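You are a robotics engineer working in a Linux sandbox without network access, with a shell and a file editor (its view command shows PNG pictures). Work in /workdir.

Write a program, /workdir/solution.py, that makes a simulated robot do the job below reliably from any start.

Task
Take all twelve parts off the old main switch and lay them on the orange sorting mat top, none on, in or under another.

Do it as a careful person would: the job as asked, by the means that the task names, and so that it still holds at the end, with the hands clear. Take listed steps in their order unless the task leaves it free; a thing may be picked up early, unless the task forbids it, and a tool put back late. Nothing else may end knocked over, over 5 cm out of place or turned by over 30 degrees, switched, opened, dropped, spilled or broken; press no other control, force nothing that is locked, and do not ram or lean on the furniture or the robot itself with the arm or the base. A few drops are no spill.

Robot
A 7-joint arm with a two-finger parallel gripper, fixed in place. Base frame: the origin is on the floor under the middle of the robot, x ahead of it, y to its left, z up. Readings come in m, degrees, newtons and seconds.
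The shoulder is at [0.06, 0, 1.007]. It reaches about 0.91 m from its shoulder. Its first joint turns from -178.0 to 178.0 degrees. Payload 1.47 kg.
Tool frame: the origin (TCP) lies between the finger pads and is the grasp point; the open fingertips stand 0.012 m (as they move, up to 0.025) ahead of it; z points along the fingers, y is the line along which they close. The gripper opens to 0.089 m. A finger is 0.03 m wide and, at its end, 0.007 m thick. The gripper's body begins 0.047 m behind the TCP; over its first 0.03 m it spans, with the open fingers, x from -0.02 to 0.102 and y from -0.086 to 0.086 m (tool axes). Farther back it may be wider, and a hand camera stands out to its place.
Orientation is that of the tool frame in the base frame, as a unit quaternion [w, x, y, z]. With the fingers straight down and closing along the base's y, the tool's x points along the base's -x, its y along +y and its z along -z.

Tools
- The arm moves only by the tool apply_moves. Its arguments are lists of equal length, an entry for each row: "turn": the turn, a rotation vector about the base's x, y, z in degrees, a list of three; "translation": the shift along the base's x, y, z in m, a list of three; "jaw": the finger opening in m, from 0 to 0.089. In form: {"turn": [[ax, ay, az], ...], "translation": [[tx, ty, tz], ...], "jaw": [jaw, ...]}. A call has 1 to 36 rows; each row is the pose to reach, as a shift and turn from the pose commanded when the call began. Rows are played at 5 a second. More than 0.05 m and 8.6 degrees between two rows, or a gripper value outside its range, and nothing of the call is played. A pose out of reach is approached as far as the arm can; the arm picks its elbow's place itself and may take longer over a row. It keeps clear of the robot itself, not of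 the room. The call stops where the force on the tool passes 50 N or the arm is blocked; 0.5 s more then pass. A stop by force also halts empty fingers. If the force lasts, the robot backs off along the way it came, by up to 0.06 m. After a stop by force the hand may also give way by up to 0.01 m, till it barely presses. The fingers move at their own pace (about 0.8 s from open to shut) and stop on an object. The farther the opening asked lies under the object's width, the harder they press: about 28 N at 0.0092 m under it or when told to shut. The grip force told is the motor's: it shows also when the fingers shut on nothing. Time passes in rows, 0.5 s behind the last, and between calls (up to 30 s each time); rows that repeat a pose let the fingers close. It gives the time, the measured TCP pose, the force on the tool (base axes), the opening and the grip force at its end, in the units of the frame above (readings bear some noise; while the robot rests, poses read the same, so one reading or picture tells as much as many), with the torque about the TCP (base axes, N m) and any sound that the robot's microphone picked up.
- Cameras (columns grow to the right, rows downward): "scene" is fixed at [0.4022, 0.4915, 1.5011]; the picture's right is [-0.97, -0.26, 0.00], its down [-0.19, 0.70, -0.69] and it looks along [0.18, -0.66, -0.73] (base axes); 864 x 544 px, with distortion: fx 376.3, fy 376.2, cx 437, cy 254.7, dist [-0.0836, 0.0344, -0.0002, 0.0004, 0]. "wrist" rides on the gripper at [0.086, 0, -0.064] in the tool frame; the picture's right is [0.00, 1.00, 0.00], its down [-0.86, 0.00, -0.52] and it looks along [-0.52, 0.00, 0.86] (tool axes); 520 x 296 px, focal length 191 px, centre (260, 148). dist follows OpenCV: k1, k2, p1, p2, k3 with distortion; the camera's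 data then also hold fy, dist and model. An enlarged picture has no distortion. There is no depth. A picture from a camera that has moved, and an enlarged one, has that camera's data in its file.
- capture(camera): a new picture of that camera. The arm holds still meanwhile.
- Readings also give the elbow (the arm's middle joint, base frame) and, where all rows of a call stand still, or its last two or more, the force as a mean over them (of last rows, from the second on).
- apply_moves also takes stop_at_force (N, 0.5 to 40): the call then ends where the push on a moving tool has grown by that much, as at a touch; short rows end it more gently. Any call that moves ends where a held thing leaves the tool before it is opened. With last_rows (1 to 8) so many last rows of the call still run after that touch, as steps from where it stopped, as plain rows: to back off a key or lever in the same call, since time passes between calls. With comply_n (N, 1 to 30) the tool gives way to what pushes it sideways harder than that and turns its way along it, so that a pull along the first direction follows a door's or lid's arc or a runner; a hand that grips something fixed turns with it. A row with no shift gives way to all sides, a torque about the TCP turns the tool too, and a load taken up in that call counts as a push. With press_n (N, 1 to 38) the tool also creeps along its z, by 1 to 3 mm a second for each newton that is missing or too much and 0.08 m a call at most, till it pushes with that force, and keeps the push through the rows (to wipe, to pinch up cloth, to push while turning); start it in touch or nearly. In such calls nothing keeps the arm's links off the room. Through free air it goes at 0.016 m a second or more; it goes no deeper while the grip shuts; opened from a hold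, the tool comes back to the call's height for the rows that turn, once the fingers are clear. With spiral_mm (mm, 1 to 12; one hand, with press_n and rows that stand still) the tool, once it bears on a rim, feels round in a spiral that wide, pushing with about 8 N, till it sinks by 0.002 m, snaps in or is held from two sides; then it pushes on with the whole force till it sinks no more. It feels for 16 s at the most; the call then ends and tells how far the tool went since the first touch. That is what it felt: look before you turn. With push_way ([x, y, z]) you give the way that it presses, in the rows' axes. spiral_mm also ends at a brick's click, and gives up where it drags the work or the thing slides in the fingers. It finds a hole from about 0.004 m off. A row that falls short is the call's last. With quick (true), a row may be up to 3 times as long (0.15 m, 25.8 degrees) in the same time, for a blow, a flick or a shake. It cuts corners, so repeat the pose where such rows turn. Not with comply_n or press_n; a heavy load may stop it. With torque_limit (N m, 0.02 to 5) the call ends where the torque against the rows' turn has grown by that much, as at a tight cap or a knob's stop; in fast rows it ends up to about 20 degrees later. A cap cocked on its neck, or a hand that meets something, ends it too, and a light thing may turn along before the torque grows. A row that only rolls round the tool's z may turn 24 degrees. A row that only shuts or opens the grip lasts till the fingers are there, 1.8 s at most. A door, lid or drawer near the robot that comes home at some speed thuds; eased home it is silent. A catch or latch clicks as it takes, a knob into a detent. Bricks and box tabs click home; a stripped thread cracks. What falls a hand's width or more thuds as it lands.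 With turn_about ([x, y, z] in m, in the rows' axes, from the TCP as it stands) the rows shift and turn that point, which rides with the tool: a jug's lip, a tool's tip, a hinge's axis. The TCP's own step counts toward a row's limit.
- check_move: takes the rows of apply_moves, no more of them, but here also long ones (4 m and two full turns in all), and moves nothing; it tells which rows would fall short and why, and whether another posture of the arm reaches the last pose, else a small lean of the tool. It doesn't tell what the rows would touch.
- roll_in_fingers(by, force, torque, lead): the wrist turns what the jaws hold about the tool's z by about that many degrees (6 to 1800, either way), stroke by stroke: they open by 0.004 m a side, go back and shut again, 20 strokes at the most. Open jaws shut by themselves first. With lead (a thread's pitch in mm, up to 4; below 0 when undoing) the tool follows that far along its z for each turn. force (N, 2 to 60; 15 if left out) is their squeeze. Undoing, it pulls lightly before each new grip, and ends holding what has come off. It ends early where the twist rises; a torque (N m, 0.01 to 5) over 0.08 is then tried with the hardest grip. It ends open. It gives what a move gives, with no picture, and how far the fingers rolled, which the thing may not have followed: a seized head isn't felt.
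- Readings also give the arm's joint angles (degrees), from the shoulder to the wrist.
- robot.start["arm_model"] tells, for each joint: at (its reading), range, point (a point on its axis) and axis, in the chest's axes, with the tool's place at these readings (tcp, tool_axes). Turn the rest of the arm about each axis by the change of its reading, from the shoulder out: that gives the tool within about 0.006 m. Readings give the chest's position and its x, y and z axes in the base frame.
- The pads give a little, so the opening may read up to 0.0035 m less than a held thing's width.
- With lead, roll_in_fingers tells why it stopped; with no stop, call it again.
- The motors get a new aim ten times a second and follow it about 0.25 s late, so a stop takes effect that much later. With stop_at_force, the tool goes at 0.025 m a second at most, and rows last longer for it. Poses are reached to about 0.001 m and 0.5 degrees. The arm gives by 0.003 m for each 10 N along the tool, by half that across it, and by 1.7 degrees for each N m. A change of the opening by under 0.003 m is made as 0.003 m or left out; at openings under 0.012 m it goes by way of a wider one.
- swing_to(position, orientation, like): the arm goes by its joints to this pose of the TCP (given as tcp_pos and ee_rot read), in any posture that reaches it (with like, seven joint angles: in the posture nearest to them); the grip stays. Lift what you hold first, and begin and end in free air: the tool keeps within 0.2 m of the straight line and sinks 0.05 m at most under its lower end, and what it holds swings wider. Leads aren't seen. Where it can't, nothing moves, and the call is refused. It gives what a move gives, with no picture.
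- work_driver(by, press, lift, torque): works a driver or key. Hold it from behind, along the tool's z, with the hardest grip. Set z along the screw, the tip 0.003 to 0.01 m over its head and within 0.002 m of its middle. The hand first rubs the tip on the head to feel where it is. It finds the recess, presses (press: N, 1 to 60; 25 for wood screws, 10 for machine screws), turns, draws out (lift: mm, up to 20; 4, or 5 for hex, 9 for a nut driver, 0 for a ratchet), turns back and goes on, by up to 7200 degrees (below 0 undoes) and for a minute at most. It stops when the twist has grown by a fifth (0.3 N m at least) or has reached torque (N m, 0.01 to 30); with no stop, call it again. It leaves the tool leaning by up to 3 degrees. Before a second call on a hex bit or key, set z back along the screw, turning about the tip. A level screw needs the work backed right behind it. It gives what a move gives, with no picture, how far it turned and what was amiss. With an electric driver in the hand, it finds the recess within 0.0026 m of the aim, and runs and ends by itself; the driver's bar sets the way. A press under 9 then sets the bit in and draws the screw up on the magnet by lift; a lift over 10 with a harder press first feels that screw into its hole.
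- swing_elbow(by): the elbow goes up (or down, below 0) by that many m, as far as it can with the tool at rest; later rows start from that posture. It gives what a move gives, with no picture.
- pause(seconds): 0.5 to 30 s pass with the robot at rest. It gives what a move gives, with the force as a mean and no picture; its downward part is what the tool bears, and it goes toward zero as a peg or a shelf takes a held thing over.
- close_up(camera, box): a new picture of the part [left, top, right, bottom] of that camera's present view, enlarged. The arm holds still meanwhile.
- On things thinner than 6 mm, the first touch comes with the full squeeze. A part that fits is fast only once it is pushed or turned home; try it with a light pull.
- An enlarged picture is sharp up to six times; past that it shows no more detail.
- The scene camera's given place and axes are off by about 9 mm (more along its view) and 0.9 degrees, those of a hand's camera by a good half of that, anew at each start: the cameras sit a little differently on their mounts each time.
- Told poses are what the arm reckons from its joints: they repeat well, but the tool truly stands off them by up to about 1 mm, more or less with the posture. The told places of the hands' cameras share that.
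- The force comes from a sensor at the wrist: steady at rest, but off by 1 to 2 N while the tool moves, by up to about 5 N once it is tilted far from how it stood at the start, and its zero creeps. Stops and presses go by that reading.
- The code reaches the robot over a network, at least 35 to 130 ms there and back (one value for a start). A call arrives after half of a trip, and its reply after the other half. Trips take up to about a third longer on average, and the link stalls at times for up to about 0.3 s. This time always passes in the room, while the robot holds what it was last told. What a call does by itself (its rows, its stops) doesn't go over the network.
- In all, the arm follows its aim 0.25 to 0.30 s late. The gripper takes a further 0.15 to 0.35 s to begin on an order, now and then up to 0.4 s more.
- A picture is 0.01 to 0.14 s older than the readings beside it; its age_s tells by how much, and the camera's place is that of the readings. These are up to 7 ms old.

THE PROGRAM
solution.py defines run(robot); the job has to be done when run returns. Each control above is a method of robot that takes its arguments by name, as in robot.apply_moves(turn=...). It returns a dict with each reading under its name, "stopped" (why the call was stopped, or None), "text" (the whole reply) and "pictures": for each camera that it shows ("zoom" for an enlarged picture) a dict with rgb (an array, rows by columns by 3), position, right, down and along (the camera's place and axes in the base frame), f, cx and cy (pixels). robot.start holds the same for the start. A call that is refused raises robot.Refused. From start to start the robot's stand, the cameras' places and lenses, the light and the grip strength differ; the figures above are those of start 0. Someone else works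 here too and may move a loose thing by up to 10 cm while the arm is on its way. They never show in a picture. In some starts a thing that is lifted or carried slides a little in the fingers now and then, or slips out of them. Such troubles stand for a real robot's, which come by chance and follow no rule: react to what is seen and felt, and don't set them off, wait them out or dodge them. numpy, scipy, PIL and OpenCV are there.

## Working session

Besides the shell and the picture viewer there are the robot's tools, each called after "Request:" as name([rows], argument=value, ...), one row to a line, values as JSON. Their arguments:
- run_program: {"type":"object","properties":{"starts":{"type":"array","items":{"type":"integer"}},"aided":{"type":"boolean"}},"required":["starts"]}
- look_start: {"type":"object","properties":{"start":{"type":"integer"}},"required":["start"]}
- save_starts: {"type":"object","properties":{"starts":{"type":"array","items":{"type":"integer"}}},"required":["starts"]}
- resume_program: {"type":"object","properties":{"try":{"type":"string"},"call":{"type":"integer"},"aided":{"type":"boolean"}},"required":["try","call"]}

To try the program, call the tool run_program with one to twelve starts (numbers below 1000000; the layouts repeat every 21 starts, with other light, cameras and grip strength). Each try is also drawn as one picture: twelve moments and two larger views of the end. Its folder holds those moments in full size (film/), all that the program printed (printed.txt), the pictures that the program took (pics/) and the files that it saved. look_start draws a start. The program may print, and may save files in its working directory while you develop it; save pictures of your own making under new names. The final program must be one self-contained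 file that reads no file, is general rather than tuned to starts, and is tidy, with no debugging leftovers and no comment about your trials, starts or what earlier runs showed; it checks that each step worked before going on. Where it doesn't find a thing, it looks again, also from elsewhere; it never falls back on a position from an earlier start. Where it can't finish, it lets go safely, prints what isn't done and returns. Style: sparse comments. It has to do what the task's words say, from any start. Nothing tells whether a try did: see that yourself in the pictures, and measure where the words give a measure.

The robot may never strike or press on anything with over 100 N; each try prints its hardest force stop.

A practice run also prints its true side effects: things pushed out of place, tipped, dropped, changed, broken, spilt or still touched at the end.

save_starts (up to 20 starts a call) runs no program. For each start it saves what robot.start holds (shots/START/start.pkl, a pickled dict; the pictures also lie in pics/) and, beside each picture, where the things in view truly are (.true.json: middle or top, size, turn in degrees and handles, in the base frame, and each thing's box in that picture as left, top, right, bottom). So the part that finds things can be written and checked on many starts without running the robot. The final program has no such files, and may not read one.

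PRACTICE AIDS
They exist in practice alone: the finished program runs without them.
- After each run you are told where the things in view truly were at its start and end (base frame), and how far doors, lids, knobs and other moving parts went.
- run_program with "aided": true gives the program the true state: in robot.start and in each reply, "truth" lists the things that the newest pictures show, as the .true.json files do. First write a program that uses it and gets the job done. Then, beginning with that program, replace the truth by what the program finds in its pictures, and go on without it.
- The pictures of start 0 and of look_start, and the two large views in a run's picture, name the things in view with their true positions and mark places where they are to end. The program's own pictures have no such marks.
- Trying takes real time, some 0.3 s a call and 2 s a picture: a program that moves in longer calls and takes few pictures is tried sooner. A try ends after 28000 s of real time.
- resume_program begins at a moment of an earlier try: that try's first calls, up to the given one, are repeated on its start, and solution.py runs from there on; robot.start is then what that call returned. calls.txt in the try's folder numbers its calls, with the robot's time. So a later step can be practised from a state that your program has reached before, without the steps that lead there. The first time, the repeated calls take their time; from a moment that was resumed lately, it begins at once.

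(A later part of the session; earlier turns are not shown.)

```bash
cd /workdir && ls dev runs && cat dev/mk.sh && dev/mk.sh final && cat dev/p1_head.py dev/p2_vision.py dev/p3_arm.py
```

```text
dev:
base.py
cal1.npy
e1.py
lib.py
mk.sh
mont.py
p1_head.py
p2_vision.py
p3_arm.py
p4_model.py
p5_search.py
p6_plan.py
p7_job.py
pics.py
show.py
sum.sh
t1.py
t2.py
t3.py
t4.py
t5.py
t6.py
t7.py
t8.py
t9.py
vis0.py
x_dev.py
y_dev.py

runs:
003_start1
004_start1
005_start1
006_start1
007_start1
008_start0
008_start10
008_start11
008_start12
008_start2
008_start3
008_start4
008_start5
008_start6
008_start7
008_start8
008_start9
009_start1
010_start1
011_start0
011_start1
011_start3
012_start0
012_start1
012_start3
012_start4
013_start0
013_start1
013_start3
013_start6
013_start8
#!/bin/bash
cd /workdir
if [ "$1" = final ]; then cat dev/p[0-9]_*.py > solution.py; else cat dev/p[0-9]_*.py dev/x_dev.py dev/y_dev.py | sed "s/@DROP@/${1:-0}/" > solution.py; fi
python3 -c "import solution" && wc -l solution.py
1073 solution.py
"""Strips the old main switch and lays its twelve parts out on the sorting mat."""
import itertools

import cv2
import numpy as np
from scipy import ndimage
from scipy.optimize import least_squares
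from scipy.spatial import cKDTree
from scipy.spatial.transform import Rotation

UP = np.array([0.0, 0.0, 1.0])
SHOULDER = np.array([0.06, 0.0, 1.007])

# The hand, in the tool frame.
CAMERA = np.array([0.086, 0.0, -0.064])
CAMERA_AXES = np.array([[0.0, 1.0, 0.0], [-0.856, 0.0, -0.517], [-0.517, 0.0, 0.856]]).T
FINGER_END = 0.0255
OPEN = 0.089
RELEASE = 0.014

# The switch, in a frame on the bench under its middle: x along the bridges, y along the strap.
RIVET_Z = 0.0457
RIVETS = np.array([[x, y, RIVET_Z] for x in (-0.027, 0.027) for y in (-0.03, 0.0, 0.03)])
THREAD = 0.006
PITCH = 0.001

MAT_SIZE = np.array([0.27, 0.32])
MAT_Z = 0.004
RIM_Z = 0.010
DRIVER_Z = 0.215


class Trouble(Exception):
    """A step did not work."""


# ---------------------------------------------------------------- geometry

def unit(v):
    return np.asarray(v, float) / np.linalg.norm(v)


def norm(v):
    return float(np.linalg.norm(v))


def rot(v):
    return Rotation.from_rotvec(np.asarray(v, float), degrees=True).as_matrix()


def rotvec(R):
    return Rotation.from_matrix(R).as_rotvec(degrees=True)


def wrap(angle, period=360.0):
    return (angle + period / 2) % period - period / 2


def heading(v):
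    return float(np.degrees(np.arctan2(v[1], v[0])))


def level(yaw):
    return rot([0, 0, yaw])[:, 0]


def hand(yaw, lean=0.0):
    """Fingers down with the camera towards yaw; lean tips the fingers that way too."""
    return rot([0, 0, yaw]) @ rot([0, -lean, 0]) @ np.diag([1.0, -1.0, -1.0])


def tipped(yaw, lean):
    """The turn that swings a downward axis towards yaw."""
    return rot(lean * level(yaw - 90))


class Frame:
    """A level frame."""

    def __init__(self, origin, yaw=0.0):
        self.origin, self.yaw, self.R = np.array(origin, float), float(yaw), rot([0, 0, yaw])

    def world(self, p):
        return self.origin + np.asarray(p, float) @ self.R.T

    def local(self, p):
        return (np.asarray(p, float) - self.origin) @ self.R


# ---------------------------------------------------------------- pictures

class View:
    """A wrist picture; mount is the camera's shift and turn on its bracket."""

    def __init__(self, picture, mount):
        U, _, V = np.linalg.svd(np.stack([picture[k] for k in ("right", "down", "along")], 1))
        self.picture = picture
        self.position = picture["position"] + U @ V @ mount[:3]
        self.axes = U @ V @ rot(mount[3:])
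        self.f = picture["f"]
        self.centre = np.array([picture["cx"], picture["cy"]]) - 0.5
        self.rgb = np.asarray(picture["rgb"])

    def project(self, p):
        d = (np.asarray(p, float) - self.position) @ self.axes
        return self.centre + self.f * d[..., :2] / np.maximum(d[..., 2:], 1e-3)

    def covers(self, uv):
        """Which pixels lie in the picture and clear of the open fingers."""
        rows, columns = self.rgb.shape[:2]
        u, v = uv[..., 0], uv[..., 1]
        return (u >= 0) & (u <= columns - 1) & (v >= 0) & (v <= min(rows - 1, self.centre[1] + 0.18 * self.f))

    def ray(self, uv):
        return unit(self.axes @ np.append((np.asarray(uv, float) - self.centre) / self.f, 1.0))

    def at_height(self, uv, z):
        d = self.ray(uv)
        return self.position + d * (z - self.position[2]) / d[2]


class Plan:
    """A view redrawn on the plane of a level frame: columns along its x, rows along its y."""

    def __init__(self, view, frame, half, step):
        self.view, self.frame, self.step = view, frame, step
        self.mid = np.round(np.asarray(half) / step).astype(int)
        x, y = np.meshgrid(*[np.arange(-m, m + 1) * step for m in self.mid])
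        self.points = frame.world(np.stack([x, y, 0 * x], -1))
        uv = view.project(self.points).astype(np.float32)
        self.seen = ((uv >= 0) & (uv <= np.array(view.rgb.shape[1::-1]) - 1)).all(-1)
        self.rgb = cv2.remap(view.rgb.astype(np.float32), uv, None, cv2.INTER_LINEAR,
                             borderMode=cv2.BORDER_REPLICATE)

    def world(self, cell):
        xy = (np.asarray(cell, float) - self.mid) * self.step
        return self.frame.world(np.concatenate([xy, 0 * xy[..., :1]], -1))

    def cell(self, p):
        return self.frame.local(p)[..., :2] / self.step + self.mid


def blur(image, sigma):
    return cv2.GaussianBlur(np.asarray(image, np.float32), (0, 0), sigma)


def tints(rgb, sigma=0.8):
    """Redness, yellowness and lightness, as logarithms."""
    r, g, b = np.moveaxis(np.log(blur(rgb, sigma) + 8), -1, 0)
    return r - g, g - b, g


def disc(radius):
    size = 2 * int(round(radius)) + 1
    return cv2.getStructuringElement(cv2.MORPH_ELLIPSE, (size, size))


def morph(mask, operation, radius):
    return cv2.morphologyEx(mask.astype(np.uint8), operation, disc(radius)) > 0


def outlines(mask, least):
    found = cv2.findContours(mask.astype(np.uint8), cv2.RETR_EXTERNAL, cv2.CHAIN_APPROX_NONE)[0]
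    return sorted((c for c in found if cv2.contourArea(c) >= least), key=cv2.contourArea, reverse=True)


def middle(outline):
    m = cv2.moments(cv2.convexHull(outline))
    return np.array([m["m10"], m["m01"]]) / m["m00"]


def sample(image, uv):
    uv = np.asarray(uv, float)
    return ndimage.map_coordinates(image, [uv[..., 1], uv[..., 0]], order=1, mode="nearest")


def peaks(score, spacing, least, most):
    rows, columns = np.nonzero((score == ndimage.maximum_filter(score, spacing)) & (score > least))
    order = np.argsort(-score[rows, columns])[:most]
    return np.stack([columns[order], rows[order]], 1)


def crossing(sightings):
    """The point nearest to the rays of (view, pixel) pairs."""
    A, b = np.zeros((3, 3)), np.zeros(3)
    for view, uv in sightings:
        d = view.ray(uv)
        across = np.eye(3) - np.outer(d, d)
        A, b = A + across, b + across @ view.position
    return np.linalg.lstsq(A, b, rcond=None)[0]


def spot_switch(view):
    """Rough frames of whatever looks like three copper bars under a grey strap."""
    depth, step, pad = 0.45, 0.002, 50
    plan = Plan(view, Frame(view.position - depth * UP), (0.5, 0.6), step)
    red = np.pad(np.where(plan.seen, tints(plan.rgb, 1.0)[0], 0), pad)
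    rows, columns = plan.seen.shape
    copper = [(x, y, 0) for x in (-0.019, 0.019) for y in (-0.03, 0, 0.03)]
    grey = [(x, y, 0) for x in (-0.019, 0.019) for y in (-0.05, -0.015, 0.015, 0.05)]
    grey += [(x, y, 0) for x in (-0.048, 0, 0.048) for y in (-0.03, 0, 0.03)]
    trials = list(itertools.product(np.geomspace(0.7, 1.4, 9), np.arange(-90, 90, 10)))
    best, which = np.zeros((rows, columns), np.float32), np.zeros((rows, columns), int)
    for k, (scale, yaw) in enumerate(trials):
        shifts = np.round(np.array(copper + grey) @ rot([0, 0, yaw]).T * scale / step).astype(int) + pad
        layers = np.array([red[v:v + rows, u:u + columns] for u, v, _ in shifts])
        score = (layers[:6].min(0) + layers[:6].mean(0)) / 2 - layers[6:].mean(0) - layers[6:].std(0)
        which[score > best] = k
        best = np.maximum(best, score)
    frames = []
    for u, v in peaks(best, 41, 0.06, 3):
        scale, yaw = trials[which[v, u]]
        point = view.position + (plan.world((u, v)) - view.position) / scale
        frames.append(Frame(point - RIVET_Z * UP, yaw))
    return frames


def find_rivets(view, guess):
    """Pixels of the bridges' silver rivets, by their number in RIVETS."""
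    step = 0.0003
    plan = Plan(view, Frame(guess.world([0, 0, RIVET_Z]), guess.yaw), (0.07, 0.07), step)
    red, yellow, _ = tints(plan.rgb, 1.0)
    pale = -(red + yellow)
    y, x = np.mgrid[-15:16, -15:16] * step
    radius, angle = np.hypot(x, y), np.degrees(np.arctan2(y, x))
    sides = []
    for direction in range(0, 360, 60):
        sector = abs(wrap(angle - direction)) <= 35
        inner, outer = sector & (radius < 0.002), sector & (radius > 0.003) & (radius < 0.0042)
        sides.append(cv2.filter2D(pale, -1, (inner / inner.sum() - outer / outer.sum()).astype(np.float32)))
    cells = peaks(np.where(plan.seen, np.min(sides, 0), 0), 25, 0.12, 14)
    if len(cells) < 5:
        return {}
    spots, model = cells @ [1, 1j], RIVETS[:, :2] @ [1, 1j] / step
    best, least = None, np.inf
    for (a, b), (i, j) in itertools.product(((0, 5), (2, 3)), itertools.permutations(range(len(spots)), 2)):
        gain = (spots[j] - spots[i]) / (model[b] - model[a])
        if 0.7 < abs(gain) < 1.4 and abs(np.angle(gain, deg=True)) < 30:
            gaps = abs((spots[i] + gain * (model - model[a]))[:, None] - spots)
            cost = np.minimum(gaps.min(1), 6).sum()
            if cost < least:
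                best, least = gaps, cost
    if best is None or (best.min(1) < 6).sum() < 5:
        return {}
    return {k: view.project(plan.world(round_spot(pale, cells[best[k].argmin()], 0.0025 / step)))
            for k in range(len(RIVETS)) if best[k].min() < 6}


def round_spot(image, centre, radius):
    """The exact centre of a bright disc, from its rim."""
    angles = np.linspace(0, 2 * np.pi, 32, endpoint=False)
    spokes = np.stack([np.cos(angles), np.sin(angles)], 1)
    radii = np.linspace(0.45, 1.6, 47) * radius
    basis = np.c_[spokes, np.ones(len(spokes))]
    for _ in range(3):
        drop = -np.gradient(sample(image, centre + spokes[:, None] * radii[:, None]), axis=1)
        weight = np.maximum(drop, 0) ** 3 + 1e-15
        rim = weight @ radii / weight.sum(1)
        fit = least_squares(lambda q: basis @ q - rim, [0, 0, radius], loss="soft_l1", f_scale=0.03 * radius)
        centre = centre + fit.x[:2]
    return centre


def fit_switch(sightings, guess):
    """The switch's frame and the camera's mount from rivets seen in several pictures."""
    def errors(q):
        rivets = Frame(q[6:9], q[9]).world(RIVETS)
        misses = [q[:3] / 0.008, q[3:6] / 0.6]
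        for picture, found in sightings:
            view = View(picture, q[:6])
            misses += [(view.project(rivets[k]) - uv) / 0.6 for k, uv in found.items()]
        return np.concatenate(misses)

    scale = [0.001] * 3 + [0.2] * 3 + [0.001] * 3 + [1]
    fit = least_squares(errors, np.r_[np.zeros(6), guess.origin, guess.yaw], x_scale=scale, loss="soft_l1",
                        f_scale=2)
    return Frame(fit.x[6:9], fit.x[9]), fit.x[:6], 0.6 * float(np.sqrt(np.mean(fit.fun[6:] ** 2)))


def find_mat(view, z):
    """The mat's frame, and whether all of it was seen; None where there is no mat."""
    step = 0.002
    plan = Plan(view, Frame([*view.position[:2], z]), (0.6, 0.75), step)
    red = np.where(plan.seen, tints(plan.rgb, 1.0)[0], 0)
    found = []
    for threshold in np.arange(0.3, 0.9, 0.04):
        for outline in outlines(morph(red > threshold, cv2.MORPH_OPEN, 4), 0.25 * MAT_SIZE.prod() / step ** 2):
            centre, size, yaw = cv2.minAreaRect(outline)
            fill = cv2.contourArea(outline) / np.prod(size)
            excess = np.sort(size) * step - MAT_SIZE - 0.01
            if fill > 0.7 and excess.max() < 0.03:
                frame = Frame(plan.world(centre), wrap(yaw + 90 * (size[0] > size[1]), 180))
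                found.append((abs(excess).sum() + 0.1 * (1 - fill), frame, abs(excess).max() < 0.012))
    return min(found, key=lambda f: f[0])[1:] if found else None


def find_handles(view, z):
    """Where a screwdriver's yellow cap stands up to that height."""
    step = 0.001
    plan = Plan(view, Frame([*view.position[:2], z]), (0.3, 0.45), step)
    red, yellow, _ = tints(plan.rgb, 1.0)
    caps = outlines(morph(plan.seen & (yellow - 1.5 * red > 0.27), cv2.MORPH_OPEN, 0.009 / step), 400)
    return [plan.world(middle(cap)) for cap in caps if cv2.contourArea(cap) < 2500]


# ---------------------------------------------------------------- the arm

def spare_reach(p, R):
    """How far the arm is from being stretched out at this pose of the tool."""
    wrist = np.asarray(p, float) - 0.2467 * R[:, 2] - SHOULDER
    along = wrist @ R[:, 2]
    across = np.sqrt(np.maximum((wrist ** 2).sum(-1) - along ** 2, 0))
    return 0.6489 - np.hypot(along, across - 0.076)


def within_reach(p, R, pivot, most=40):
    """The pose, tipped outwards about the pivot as far as it takes to reach it."""
    for lean in np.arange(0, most, 0.5):
        turn = tipped(heading(pivot - SHOULDER), lean)
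        pose = pivot + turn @ (p - pivot), turn @ R
        if spare_reach(*pose) > 0.004:
            break
    return pose


def aimed(target, R, distance):
    """The pose from which the wrist camera sees the target clear of the fingers."""
    sight = rot([0, -20, 0])[:, 2]
    return within_reach(target - R @ (CAMERA + distance * sight), R, np.asarray(target, float))


class Arm:
    """Moves in the base frame; p and R are the commanded pose, which each call starts from."""

    def __init__(self, robot):
        self.robot, self.jaw, self.mount = robot, OPEN, np.zeros(6)
        self.restart(robot.start)

    def measured(self):
        w, x, y, z = self.reply["ee_rot"]
        return np.array(self.reply["tcp_pos"], float), Rotation.from_quat([x, y, z, w]).as_matrix()

    def restart(self, reply):
        self.reply, self.readings = reply, 1
        self.p, self.R = self.measured()
        return reply

    @property
    def width(self):
        return self.reply["gripper_width"]

    def rows(self, poses, step, turn=8.0):
        p, R, roll = self.p, self.R, self.reply["joint angles"][6]
        rows = []
        for goal, facing in poses:
            axis = np.cross(R[:, 2], facing[:, 2])
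            swing = axis / max(norm(axis), 1e-9) * np.degrees(np.arctan2(norm(axis), R[:, 2] @ facing[:, 2]))
            roll += heading(goal - SHOULDER) - heading(p - SHOULDER)
            twist = rotvec((rot(swing) @ R).T @ facing)[2]
            if abs(twist) > 20:
                twist = wrap(roll + twist) - roll
            count = int(np.ceil(max(norm(goal - p) / step, np.hypot(norm(swing), twist) / turn, 1e-6)))
            rows += [(p + f * (goal - p), rot(f * swing) @ R @ rot([0, 0, f * twist]))
                     for f in np.arange(1, count + 1) / count]
            p, R, roll = np.asarray(goal, float), facing, roll + twist
        return rows

    def move(self, *poses, jaw=None, step=0.04, **limits):
        """Goes through the poses; tells whether it got to the last one unhindered."""
        self.jaw = self.jaw if jaw is None else jaw
        rows = self.rows(poses or [(self.p, self.R)], step)
        rows += rows[-1:]
        for first in range(0, len(rows), 36):
            part = rows[first:first + 36]
            self.reply = self.robot.apply_moves(turn=[rotvec(R @ self.R.T).tolist() for _, R in part],
                                                translation=[(p - self.p).tolist() for p, _ in part],
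                                                jaw=[float(self.jaw)] * len(part), **limits)
            (p, R), (self.p, self.R) = self.measured(), part[-1]
            shift, turn = p - self.p, rotvec(R @ self.R.T)
            if self.reply["stopped"] or norm(shift) > 0.005 or norm(turn) > 3:
                self.restart(self.reply)
                return False
            if norm(self.reply["contact_force"]) < 2:
                self.readings = min(self.readings + 1, 8)
                self.p, self.R = self.p + shift / self.readings, rot(turn / self.readings) @ self.R
        return True

    def shift(self, by, **options):
        return self.move((self.p + by, self.R), **options)

    def swing(self, p, R):
        x, y, z, w = Rotation.from_matrix(R).as_quat().tolist()
        self.restart(self.robot.swing_to(position=list(map(float, p)), orientation=[w, x, y, z],
                                         like=[heading(p - SHOULDER), 20, 0, 80, 0, 70, 0]))

    def look(self, target=None, size=0.0):
        """A wrist picture, enlarged to the given size around the target."""
        if target is None:
            return View(self.robot.capture(camera="wrist")["pictures"]["wrist"], self.mount)
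        lens = self.robot.start["pictures"]["wrist"]
        frame = np.array(np.shape(lens["rgb"])[1::-1], float)
        p, R = self.measured()
        d = (R.T @ (target - p) - CAMERA) @ CAMERA_AXES
        half = frame / 2 * np.clip(size * lens["f"] / d[2] / frame[1], 1 / 6, 1)
        centre = np.clip([lens["cx"], lens["cy"]] + lens["f"] * d[:2] / d[2], half, frame - half)
        box = np.round(np.r_[centre - half, centre + half]).astype(int).tolist()
        return View(self.robot.close_up(camera="wrist", box=box)["pictures"]["zoom"], self.mount)
```

```bash
cd /workdir && cat dev/p4_model.py dev/p5_search.py dev/p6_plan.py
```

```text
# ---------------------------------------------------------------- the parts and their surroundings

def lattice(*ticks):
    return np.stack(np.meshgrid(*ticks, indexing="ij"), -1).reshape(-1, len(ticks))


class Shape:
    """A stack of blocks or discs, each (x, y, z size, height of its middle), as patches of its surface."""

    def __init__(self, name, metal, spacing, pieces, turned=False, top_heavy=False):
        self.name, self.metal, self.turned, self.top_heavy = name, metal, turned, top_heavy
        self.pieces = np.array(pieces)
        self.points, self.facets = self.surface(spacing)
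        self.rims, self.spans, *self.normals = self.edges(2 * spacing)
        self.skin = self.surface(0.0008)[0]
        self.radius = float(np.linalg.norm(self.points, axis=1).max())

    def surface(self, spacing):
        points, facets = [], []
        for (*size, z), axis, sign in itertools.product(self.pieces, range(3), (-1, 1)):
            counts = np.ceil(np.array(size) / spacing).astype(int)
            ticks = [np.linspace(-s / 2, s / 2, n + 1) for s, n in zip(size, counts)]
            shares = [np.r_[0.5, np.ones(n - 1), 0.5] * s / n for s, n in zip(size, counts)]
            ticks[axis], shares[axis] = [sign * size[axis] / 2], [1.0]
            p, area, normal = lattice(*ticks), lattice(*shares).prod(1)[:, None], sign * np.eye(3)[axis]
            probe = (p + z * UP + 1e-4 * normal)[:, None] - self.pieces[:, 3:] * UP
            exposed = ~(abs(probe) < self.pieces[:, :3] / 2 + 1e-6).all(-1).any(-1)
            if self.turned:
                outward = p * [1, 1, 0] / np.maximum(np.hypot(p[:, :1], p[:, 1:2]), 1e-9)
                p = outward * abs(p[:, :2]).max(1, keepdims=True) + p * UP
                area, normal = area * np.pi / 4, outward if axis < 2 else normal
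            points.append(p[exposed] + z * UP)
            facets.append((area * normal)[exposed])
        return np.concatenate(points), np.concatenate(facets)

    def edges(self, spacing):
        """Short stretches of the edges as rows of (middle, span, the two normals that meet there)."""
        stretches = []
        for x, y, height, z in self.pieces:
            ring = [level(yaw) if self.turned else np.sign(level(yaw))
                    for yaw in range(45, 405, 30 if self.turned else 90)]
            ring, rise = np.array(ring) * [x / 2, y / 2, 0] + (z - height / 2) * UP, height * UP
            walls = np.cross(ring - np.roll(ring, 1, 0), UP)
            for k, corner in enumerate(ring):
                last = ring[k - 1]
                for a, b, other in ((last, corner, -UP), (last + rise, corner + rise, UP),
                                    (last, last + rise, walls[k - 1])):
                    count = int(np.ceil(norm(b - a) / spacing))
                    stretches += [(a + (b - a) * (i + 0.5) / count, (b - a) / count, walls[k], other)
                                  for i in range(count)]
        return np.array(stretches).transpose(1, 0, 2)


SCREW = Shape("screw", "steel", 0.0016, [(0.011, 0.011, 0.004, 0.008), (0.005, 0.005, 0.016, -0.002)],
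              turned=True, top_heavy=True)
STRAP = Shape("strap", "steel", 0.004, [(0.016, 0.124, 0.008, 0)])
BRIDGE = Shape("bridge", "copper", 0.0035, [(0.024, 0.009, 0.010, 0.0125), (0.066, 0.012, 0.003, 0.006),
                                            (0.017, 0.009, 0.022, -0.0065)], top_heavy=True)
TERMINAL = Shape("terminal", "brass", 0.0028, [(0.016, 0.014, 0.022, 0)])

# Where the parts sit in the switch, from the top layer down.
SEATS = [(SCREW, (0, y, 0.058)) for y in (-0.053, 0.053)] + [(STRAP, (0, 0, 0.060))]
SEATS += [(BRIDGE, (0, y, 0.0375)) for y in (-0.03, 0, 0.03)]
SEATS += [(TERMINAL, (x, y, 0.031)) for y in (-0.03, 0, 0.03) for x in (-0.027, 0.027)]

# The emptied switch as (x, y, half length, half width, height): plate, body, clamps, posts, pockets.
FIXTURE = [(0, 0, 0.060, 0.085, 0.008), (0, 0, 0.042, 0.063, 0.030)]
FIXTURE += [(x, y, 0.008, 0.008, 0.033) for x in (-0.03, 0.03) for y in (-0.067, 0.067)]
FIXTURE += [(0, y, 0.0095, 0.0085, 0.056) for y in (-0.053, 0.053)]
FIXTURE += [(x, y, 0.0085, 0.0075, 0.020) for x in (-0.027, 0.027) for y in (-0.03, 0, 0.03)]
FIXTURE += [(0, y, 0.0095, 0.005, 0.020) for y in (-0.03, 0, 0.03)]

SEATED, LOOSE, LOST, LAID = "still in the switch", "lying astray", "not found", "on the mat"


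class Part:
    def __init__(self, shape, p, R):
        self.shape, self.p, self.R = shape, p, R
        self.seat, self.state, self.failures = (p, R), SEATED, 0

    def skin(self, pose=None):
        p, R = pose or (self.p, self.R)
        return p + self.shape.skin @ R.T

    def gap(self, other):
        """The distance between two parts as seen from above."""
        return float(cKDTree(self.skin()[::3, :2]).query(other.skin()[::3, :2])[0].min())


class Relief:
    """A value, mostly a height, for each square millimetre of the bench."""
    STEP = 0.001

    def __init__(self, corner, values):
        self.corner, self.values = np.asarray(corner[:2], np.float32), np.array(values, np.float32)

    def index(self, points):
        cells = ((points[..., :2] - self.corner) / self.STEP + 0.5).astype(np.int32)
        return cells[..., 1].clip(0, len(self.values) - 1), cells[..., 0].clip(0, len(self.values[0]) - 1)

    def at(self, points):
        return self.values[self.index(points)]

    def surface(self):
        rows, columns = np.indices(self.values.shape) * self.STEP
        return np.stack([self.corner[0] + columns, self.corner[1] + rows, self.values], -1)

    def lift(self, points):
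        """How far the points have to rise to lie on top."""
        return (self.at(points) - points[..., 2]).max(-1)

    def bearing(self, parts):
        relief = Relief(self.corner, self.values)
        for part in parts:
            np.maximum.at(relief.values, self.index(part.skin()), part.skin()[:, 2])
        return relief

    def widened(self, margin):
        spread = cv2.dilate if margin > 0 else cv2.erode
        return Relief(self.corner, spread(self.values, disc(abs(margin) / self.STEP)))

    def shade(self, eye):
        """The height under which things are hidden from the eye."""
        shade, (u, v) = self.values.copy(), (eye[:2] - self.corner) / self.STEP
        for t in np.linspace(0.06, 0.87, 60) ** 2:
            between = cv2.warpAffine(self.values, np.array([[1 - t, 0, t * u], [0, 1 - t, t * v]]),
                                     shade.shape[::-1], flags=cv2.WARP_INVERSE_MAP | cv2.INTER_NEAREST)
            np.maximum(shade, (between - float(t * eye[2])) / float(1 - t), out=shade)
        return Relief(self.corner, shade)


# ---------------------------------------------------------------- finding parts again

def silhouette(view, clouds, margin):
    mask = np.zeros(view.rgb.shape[:2], np.uint8)
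    for cloud in clouds:
        uv = np.round(view.project(cloud)).astype(int)
        u, v = uv[view.covers(uv)].T
        mask[v, u] = 1
    return morph(morph(mask, cv2.MORPH_CLOSE, 2), cv2.MORPH_DILATE, margin)


def edge_field(rgb):
    """Sharp edges as complex numbers of size up to 1, at twice the angle of the edge."""
    down, right = np.gradient(np.log(blur(rgb, 0.7) + 20), axis=(0, 1))
    field = ((down - 1j * right) ** 2).mean(-1)
    field /= np.sqrt(abs(field) + 0.015 ** 2) * np.sqrt(abs(field) + 0.07 ** 2)
    return blur(field.real, 0.6) + 1j * blur(field.imag, 0.6)


class Comparison:
    """A view beside the one taken from the same place before the work began."""

    def __init__(self, view, before, ground, grey):
        self.view, self.edges = view, edge_field(view.rgb)
        rows, columns = view.rgb.shape[:2]
        corners = np.float32([[0, 0], [columns, 0], [columns, rows], [0, rows]])
        places = np.array([view.at_height(uv, ground[2] + 0.015) for uv in corners])
        warp = cv2.getPerspectiveTransform(before.project(places).astype(np.float32), corners)
        old = cv2.warpPerspective(before.rgb, warp, (columns, rows), borderMode=cv2.BORDER_REPLICATE)
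        self.now, self.then = np.dstack(tints(view.rgb)) - grey, np.dstack(tints(old)) - grey
        self.now -= np.median(self.now - self.then, (0, 1))
        self.scale = view.f / ((ground - view.position) @ view.axes[:, 2])
        above, below = self.now - cv2.dilate(self.then, disc(1)), cv2.erode(self.then, disc(1)) - self.now
        self.change = np.linalg.norm(np.maximum(np.maximum(above * [2, 2, 1], below * [2, 2, 0.6]), 0), axis=-1)
        self.change *= cv2.warpPerspective(np.ones((rows, columns)), warp, (columns, rows)) == 1

    def evidence(self, metal, vacated, known):
        """For each pixel, from -1 to 1, whether it shows that metal where there was none; and its edges."""
        red, yellow = self.now[..., 0], self.now[..., 1]
        on_mat = self.then[..., 0] > 0.4
        colour = {"brass": (yellow - 1.2 * red - 0.23) / 0.12,
                  "copper": np.minimum(red - 0.27, 0.2 + red - yellow) / 0.15,
                  "steel": (0.07 - red - yellow) / 0.06}[metal]
        fresh = np.minimum((self.change - 0.09) / 0.06, (self.change - 0.09) / 0.25).clip(-1, 1)
        score = np.maximum(np.minimum(3 * fresh, colour), 0.4 * fresh - 0.1)
        if metal == "copper":
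            score[on_mat] = 0.4 * fresh[on_mat]
        score = np.where(silhouette(self.view, vacated, 0.003 * self.scale), colour, score).clip(-1, 1)
        score = np.where(silhouette(self.view, known, 0.002 * self.scale), np.minimum(score, -0.1), score)
        near = morph(score > 0.05, cv2.MORPH_DILATE, 2)
        return np.where(score < 0, 0.6 * score, score), self.edges * near


class Search:
    """Finds the pose in which a shape, resting on the relief, best explains the evidence."""

    def __init__(self, shape, relief, clues):
        self.shape, self.clues = shape, clues
        self.ground, self.props = relief.widened(-0.001), relief.widened(0.001)
        self.random = np.random.default_rng(0)

    @staticmethod
    def read(view, shade, image, points):
        uv = (view.project(points) + 0.5).astype(np.int32)
        seen = view.covers(uv) & (points[..., 2] > shade.at(points) - 0.002)
        return seen, seen * image[uv[..., 1] * seen, uv[..., 0] * seen]

    def likely_places(self):
        points = self.ground.surface()[::2, ::2] + 0.005 * UP
        count, total = np.sum([self.read(view, shade, evidence, points) for view, shade, evidence, _ in self.clues], 0)
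        heat = blur(np.maximum(total / (count + 1), 0), self.shape.radius / 0.006)
        return [points[v, u] for u, v in peaks(heat, 11, 0.01, 4)]

    def rate(self, p, R):
        """Lets the poses down on the relief; gives their places, what they explain, and that as a share."""
        shape, turn = self.shape, R.transpose(0, 2, 1)
        arms = shape.points @ turn
        p = p + self.ground.lift(p[:, None] + arms)[:, None] * UP
        points, rims, spans = p[:, None] + arms, p[:, None] + shape.rims @ turn, shape.spans @ turn
        gain, most = np.zeros(len(p)), np.full(len(p), 1e-4)
        for view, shade, evidence, edges in self.clues:
            sight = unit(view.position - p[0]) @ R
            area = np.maximum(sight @ shape.facets.T, 0)
            seen, value = self.read(view, shade, evidence, points)
            gain, most = gain + (area * value).sum(1), most + (area * seen).sum(1)
            depth = (p[0] - view.position) @ view.axes
            strokes = spans @ (view.axes @ [1, 1j, -(depth[0] + 1j * depth[1]) / depth[2]]) + 1e-9
            band = 0.005 * abs(strokes) * ((sight @ shape.normals[0].T) * (sight @ shape.normals[1].T) < 0)
            seen, value = self.read(view, shade, edges, rims)
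            gain += (band * (value * strokes.conj() / strokes).real).sum(1)
            most += (band * seen).sum(1)
        return p, gain, gain / most

    def wobble(self, p, R):
        """How far the least supported side of each pose hangs in the air."""
        arms = self.shape.points @ R.transpose(0, 2, 1)
        gaps = np.maximum(p[:, 2:] + arms[..., 2] - self.props.at(p[:, None] + arms), 0)
        arms -= arms.mean(1, keepdims=True)
        return np.max([np.where(arms @ level(yaw) > 0.002, gaps, 0.01).min(1) for yaw in range(0, 360, 45)], 0)

    def around(self, place, hints=()):
        """The best pose near the place, and how well it fits, from -1 to 1."""
        count, random = 2400, self.random
        flat = Rotation.create_group("O").as_matrix()[random.integers(24, size=count)]
        tilt = random.normal(0, 25, (count, 3)) * random.integers(2, size=(count, 1))
        R = rot(random.uniform(0, 360, (count, 1)) * UP) @ rot(tilt) @ flat
        p = place + random.normal(0, 0.25 * self.shape.radius, (count, 3))
        for k, hint in enumerate(hints):
            p[k], R[k] = hint
        families = count
        for scale, kept in zip(np.geomspace(0.6, 0.06, 16), np.geomspace(60, 2, 16).astype(int)):
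            p, gain, fit = self.rate(p, R)
            merit = gain - abs(gain.max()) * (5 * p[:, 2] + 30 * self.wobble(p, R))
            heads = merit.reshape(-1, families).argmax(0) * families + np.arange(families)
            heads = heads[np.argsort(-merit[heads])[:kept]]
            best, families = (p[heads[0]], R[heads[0]], fit[heads[0]]), kept
            parents = np.tile(heads, 200 // kept + 8)
            jitter = scale * random.normal(size=(2, len(parents), 3)) * random.integers(2, size=(2, len(parents), 3))
            jitter[:, :kept] = 0
            p, R = p[parents] + 0.006 * jitter[0], R[parents] @ rot(30 * jitter[1])
        return best


# ---------------------------------------------------------------- planning

def finger_end(opening):
    return np.interp(opening, [0.025, 0.04, 0.06, OPEN], [FINGER_END, 0.0245, 0.0213, 0.0125])


# One finger, from the middle of its pad's end, and the underside of the gripper's body, from the TCP.
FINGER = np.concatenate([lattice(np.linspace(-half, half, 8), np.linspace(0, thick, 4), [-back])
                         for half, thick, back in ((0.012, 0.007, 0), (0.012, 0.007, 0.008), (0.013, 0.013, 0.017),
                                                   (0.015, 0.014, 0.028), (0.02, 0.025, 0.039))])
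BODY = np.concatenate([lattice(np.linspace(-0.02, 0.102, 10), np.linspace(-0.086, 0.086, 13), [-0.047]),
                       lattice(np.linspace(-0.07, 0.145, 12), np.linspace(-0.07, 0.07, 8), [-0.11])])


# What a grip gains by leaving this much room around the fingers.
CLEARANCES = {0.0: 0, 0.001: 4, 0.002: 6, 0.004: 7}


def fingers(opening):
    one = FINGER + [0, opening / 2, finger_end(opening)]
    return np.concatenate([one, one * [1, -1, 1]])


def wrist_roll(p, R):
    return abs(wrap(heading(R[:, 0]) - heading(p - SHOULDER)))


def lays_flat(part, R):
    """Whether leaning the hand tips a standing, top-heavy part onto its side."""
    standing = part.shape.top_heavy and abs(part.R[2, 2]) > 0.85
    return standing and (part.shape.turned or abs(part.R[:, 0] @ R[:, 1]) > 0.85)


def closing_lines(part):
    axes = list(part.R.T)
    if part.shape.turned:
        across = heading(axes[2]) + 90
        axes = [axes[2]] + [level(across + k) for k in ((0, 45, 90, 135) if abs(axes[2][2]) > 0.8 else (0,))]
    lines = [unit(a * [1, 1, 0]) for a in axes if abs(a[2]) < 0.75]
    return lines + [a for a in axes if 0.15 < abs(a[2]) < 0.65]


def grips_along(part, R, reliefs):
    """Rated grips with the tool turned as R: (score, TCP, width, opening)."""
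    points, facets = part.shape.points @ part.R.T @ R, part.shape.facets @ part.R.T @ R
    low, high = points.min(0), points.max(0)
    reach = np.ceil(max(-low[0], high[0]) / 0.003) + 3
    tips = lattice(np.arange(-reach, reach + 1) * 0.003, [0.0], np.arange(high[2], low[2] + 0.002, -0.0007)[-45:])
    x, z = (points[:, k] - tips[:, k, None] for k in (0, 2))
    between = (abs(x) < 0.0135) & (z < 0.0005)
    sides = np.array([np.where(between, sign * points[:, 1], -1).max(1) for sign in (-1, 1)])
    width, tips[:, 1] = sides.sum(0), (sides[1] - sides[0]) / 2
    areas, centres = [], []
    for sign, side in zip((-1, 1), sides):
        touching = (abs(x) < 0.0105) & (z < -0.001) & (sign * points[:, 1] > side[:, None] - 0.0015)
        patch = touching * np.maximum(sign * facets[:, 1], 0)
        areas.append(patch.sum(1))
        centres.append(patch @ points / np.maximum(areas[-1], 1e-12)[:, None])
    area, centre = np.min(areas, 0), np.mean(centres, 0)
    skew = np.linalg.norm((centres[1] - centres[0])[:, ::2], axis=1) / np.maximum(width, 0.001)
    score = (1500 * np.minimum(tips[:, 2] - centre[:, 2], 0.007) + 600 * np.minimum(np.sqrt(area), 0.008)
             - 550 * abs(centre[:, 0] - tips[:, 0]) - 200 * abs(centre[:, 0]) - 8 * skew - 50 * width)
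    usable = (area > 2e-6) & (width > 0.004) & (width < 0.075) & (skew < 0.8)
    tips, width, score = tips[usable], width[usable], score[usable]
    one = FINGER + width[:, None, None] * [0, 0.5, 0]
    for margin, relief in reliefs.items():
        play = margin + 0.0015
        swept = np.concatenate([one, one + [0, play, 0]], 1)
        swept = part.p + (np.concatenate([swept, swept * [1, -1, 1]], 1) + tips[:, None]) @ R.T
        free = np.flatnonzero(relief.lift(swept) < -0.0007)
        if len(free):
            k = free[score[free].argmax()]
            tcp = part.p + R @ (tips[k] - finger_end(width[k]) * UP)
            yield score[k] + CLEARANCES[margin], tcp, width[k], width[k] + 2 * play


def plan_grip(part, relief, random):
    """The best grip as (TCP, orientation, width, opening); after failures the choice is varied."""
    reliefs = {margin: relief.widened(margin) for margin in CLEARANCES}
    roomy, grips = relief.widened(0.012), []
    for line, lean in itertools.product(closing_lines(part), (0, -6, 6, -15, 15, -30, 30, -45, 45)):
        down = unit(line * line[2] - UP)
        facing = np.stack([np.cross(line, down), line, down], 1) @ rot([0, lean, 0])
        tilt = np.degrees(np.arccos(min(-facing[2, 2], 1)))
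        for (score, p, width, opening), R in itertools.product(grips_along(part, facing, reliefs),
                                                               (facing, facing * [-1, -1, 1])):
            if spare_reach(p + 0.02 * UP, R) > 0.002 and roomy.lift(p + BODY @ R.T) < -0.008 \
                    and wrist_roll(p, R) < 150:
                score += 7 * lays_flat(part, R) - 0.15 * tilt - 0.03 * wrist_roll(p, R)
                grips.append((score + random.normal(0, 1.5 * min(part.failures, 2)), p, R, width, opening))
    if not grips:
        raise Trouble(f"no room to grip the {part.shape.name}")
    return max(grips, key=lambda grip: grip[0])[1:]


def plan_rest(part, p, R, opening, mat, room, source):
    """The tool's pose that sets the part down with room around it, far side of the mat first."""
    load = (part.p + part.shape.points @ part.R.T - p) @ R
    spots = mat.world(lattice(*[np.arange(-size / 2, size / 2, 0.006) for size in MAT_SIZE], [0.0]))
    leans = [35 - np.degrees(np.arcsin(R[2, 0]))] if lays_flat(part, R) else [0, 8, 16]
    rests = []
    for (k, lean), yaw in itertools.product(enumerate(leans), range(-135, 91, 45)):
        turn = wrap(mat.yaw + yaw - heading(R[:, 0]))
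        facing = rot(turn * UP) @ R @ rot([0, lean, 0])
        cloud = np.concatenate([load, fingers(opening)]) @ facing.T
        foot = (R.T @ (part.p - p)) @ facing.T * [1, 1, 0] + cloud[:, 2].min() * UP
        low = cloud[cloud[:, 2] < foot[2] + 0.028] - foot
        outline = np.unique(np.round(low[:, :2] / 0.004), axis=0) * 0.004
        clearance = room.at(spots[:, None, :2] + outline).min(1)
        score = (60 * np.minimum(clearance, 0.022) + np.linalg.norm(spots - source, axis=1)
                 - 0.15 * k - 0.08 * (yaw % 90 != 0) - 0.0005 * abs(turn))
        score[(spare_reach(spots - foot + 0.04 * UP, facing) < 0.004) | (clearance < 0.003)] = -np.inf
        rests.append((score.max(), spots[score.argmax()] - foot, facing))
    score, *pose = max(rests, key=lambda rest: rest[0])
    if score == -np.inf:
        raise Trouble(f"no room on the mat for the {part.shape.name}")
    return tuple(pose), load


def low_path(rows, load, opening, relief):
    """The rows, raised or lowered so that the load passes closely over whatever is in the way."""
    relief, cloud = relief.widened(0.012), np.concatenate([load, fingers(opening), BODY])
    places = np.array([p for p, _ in rows])
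    needed = np.array([p[2] + relief.lift(p + cloud @ R.T) + 0.009 for p, R in rows])
    apart = abs(np.arange(len(rows))[:, None] - np.arange(len(rows)))
    places[:, 2] = (needed - 0.012 * np.maximum(apart - 1, 0)).max(1)
    return [within_reach(p, R, p + R @ load.mean(0)) for p, (_, R) in zip(places, rows)]
```

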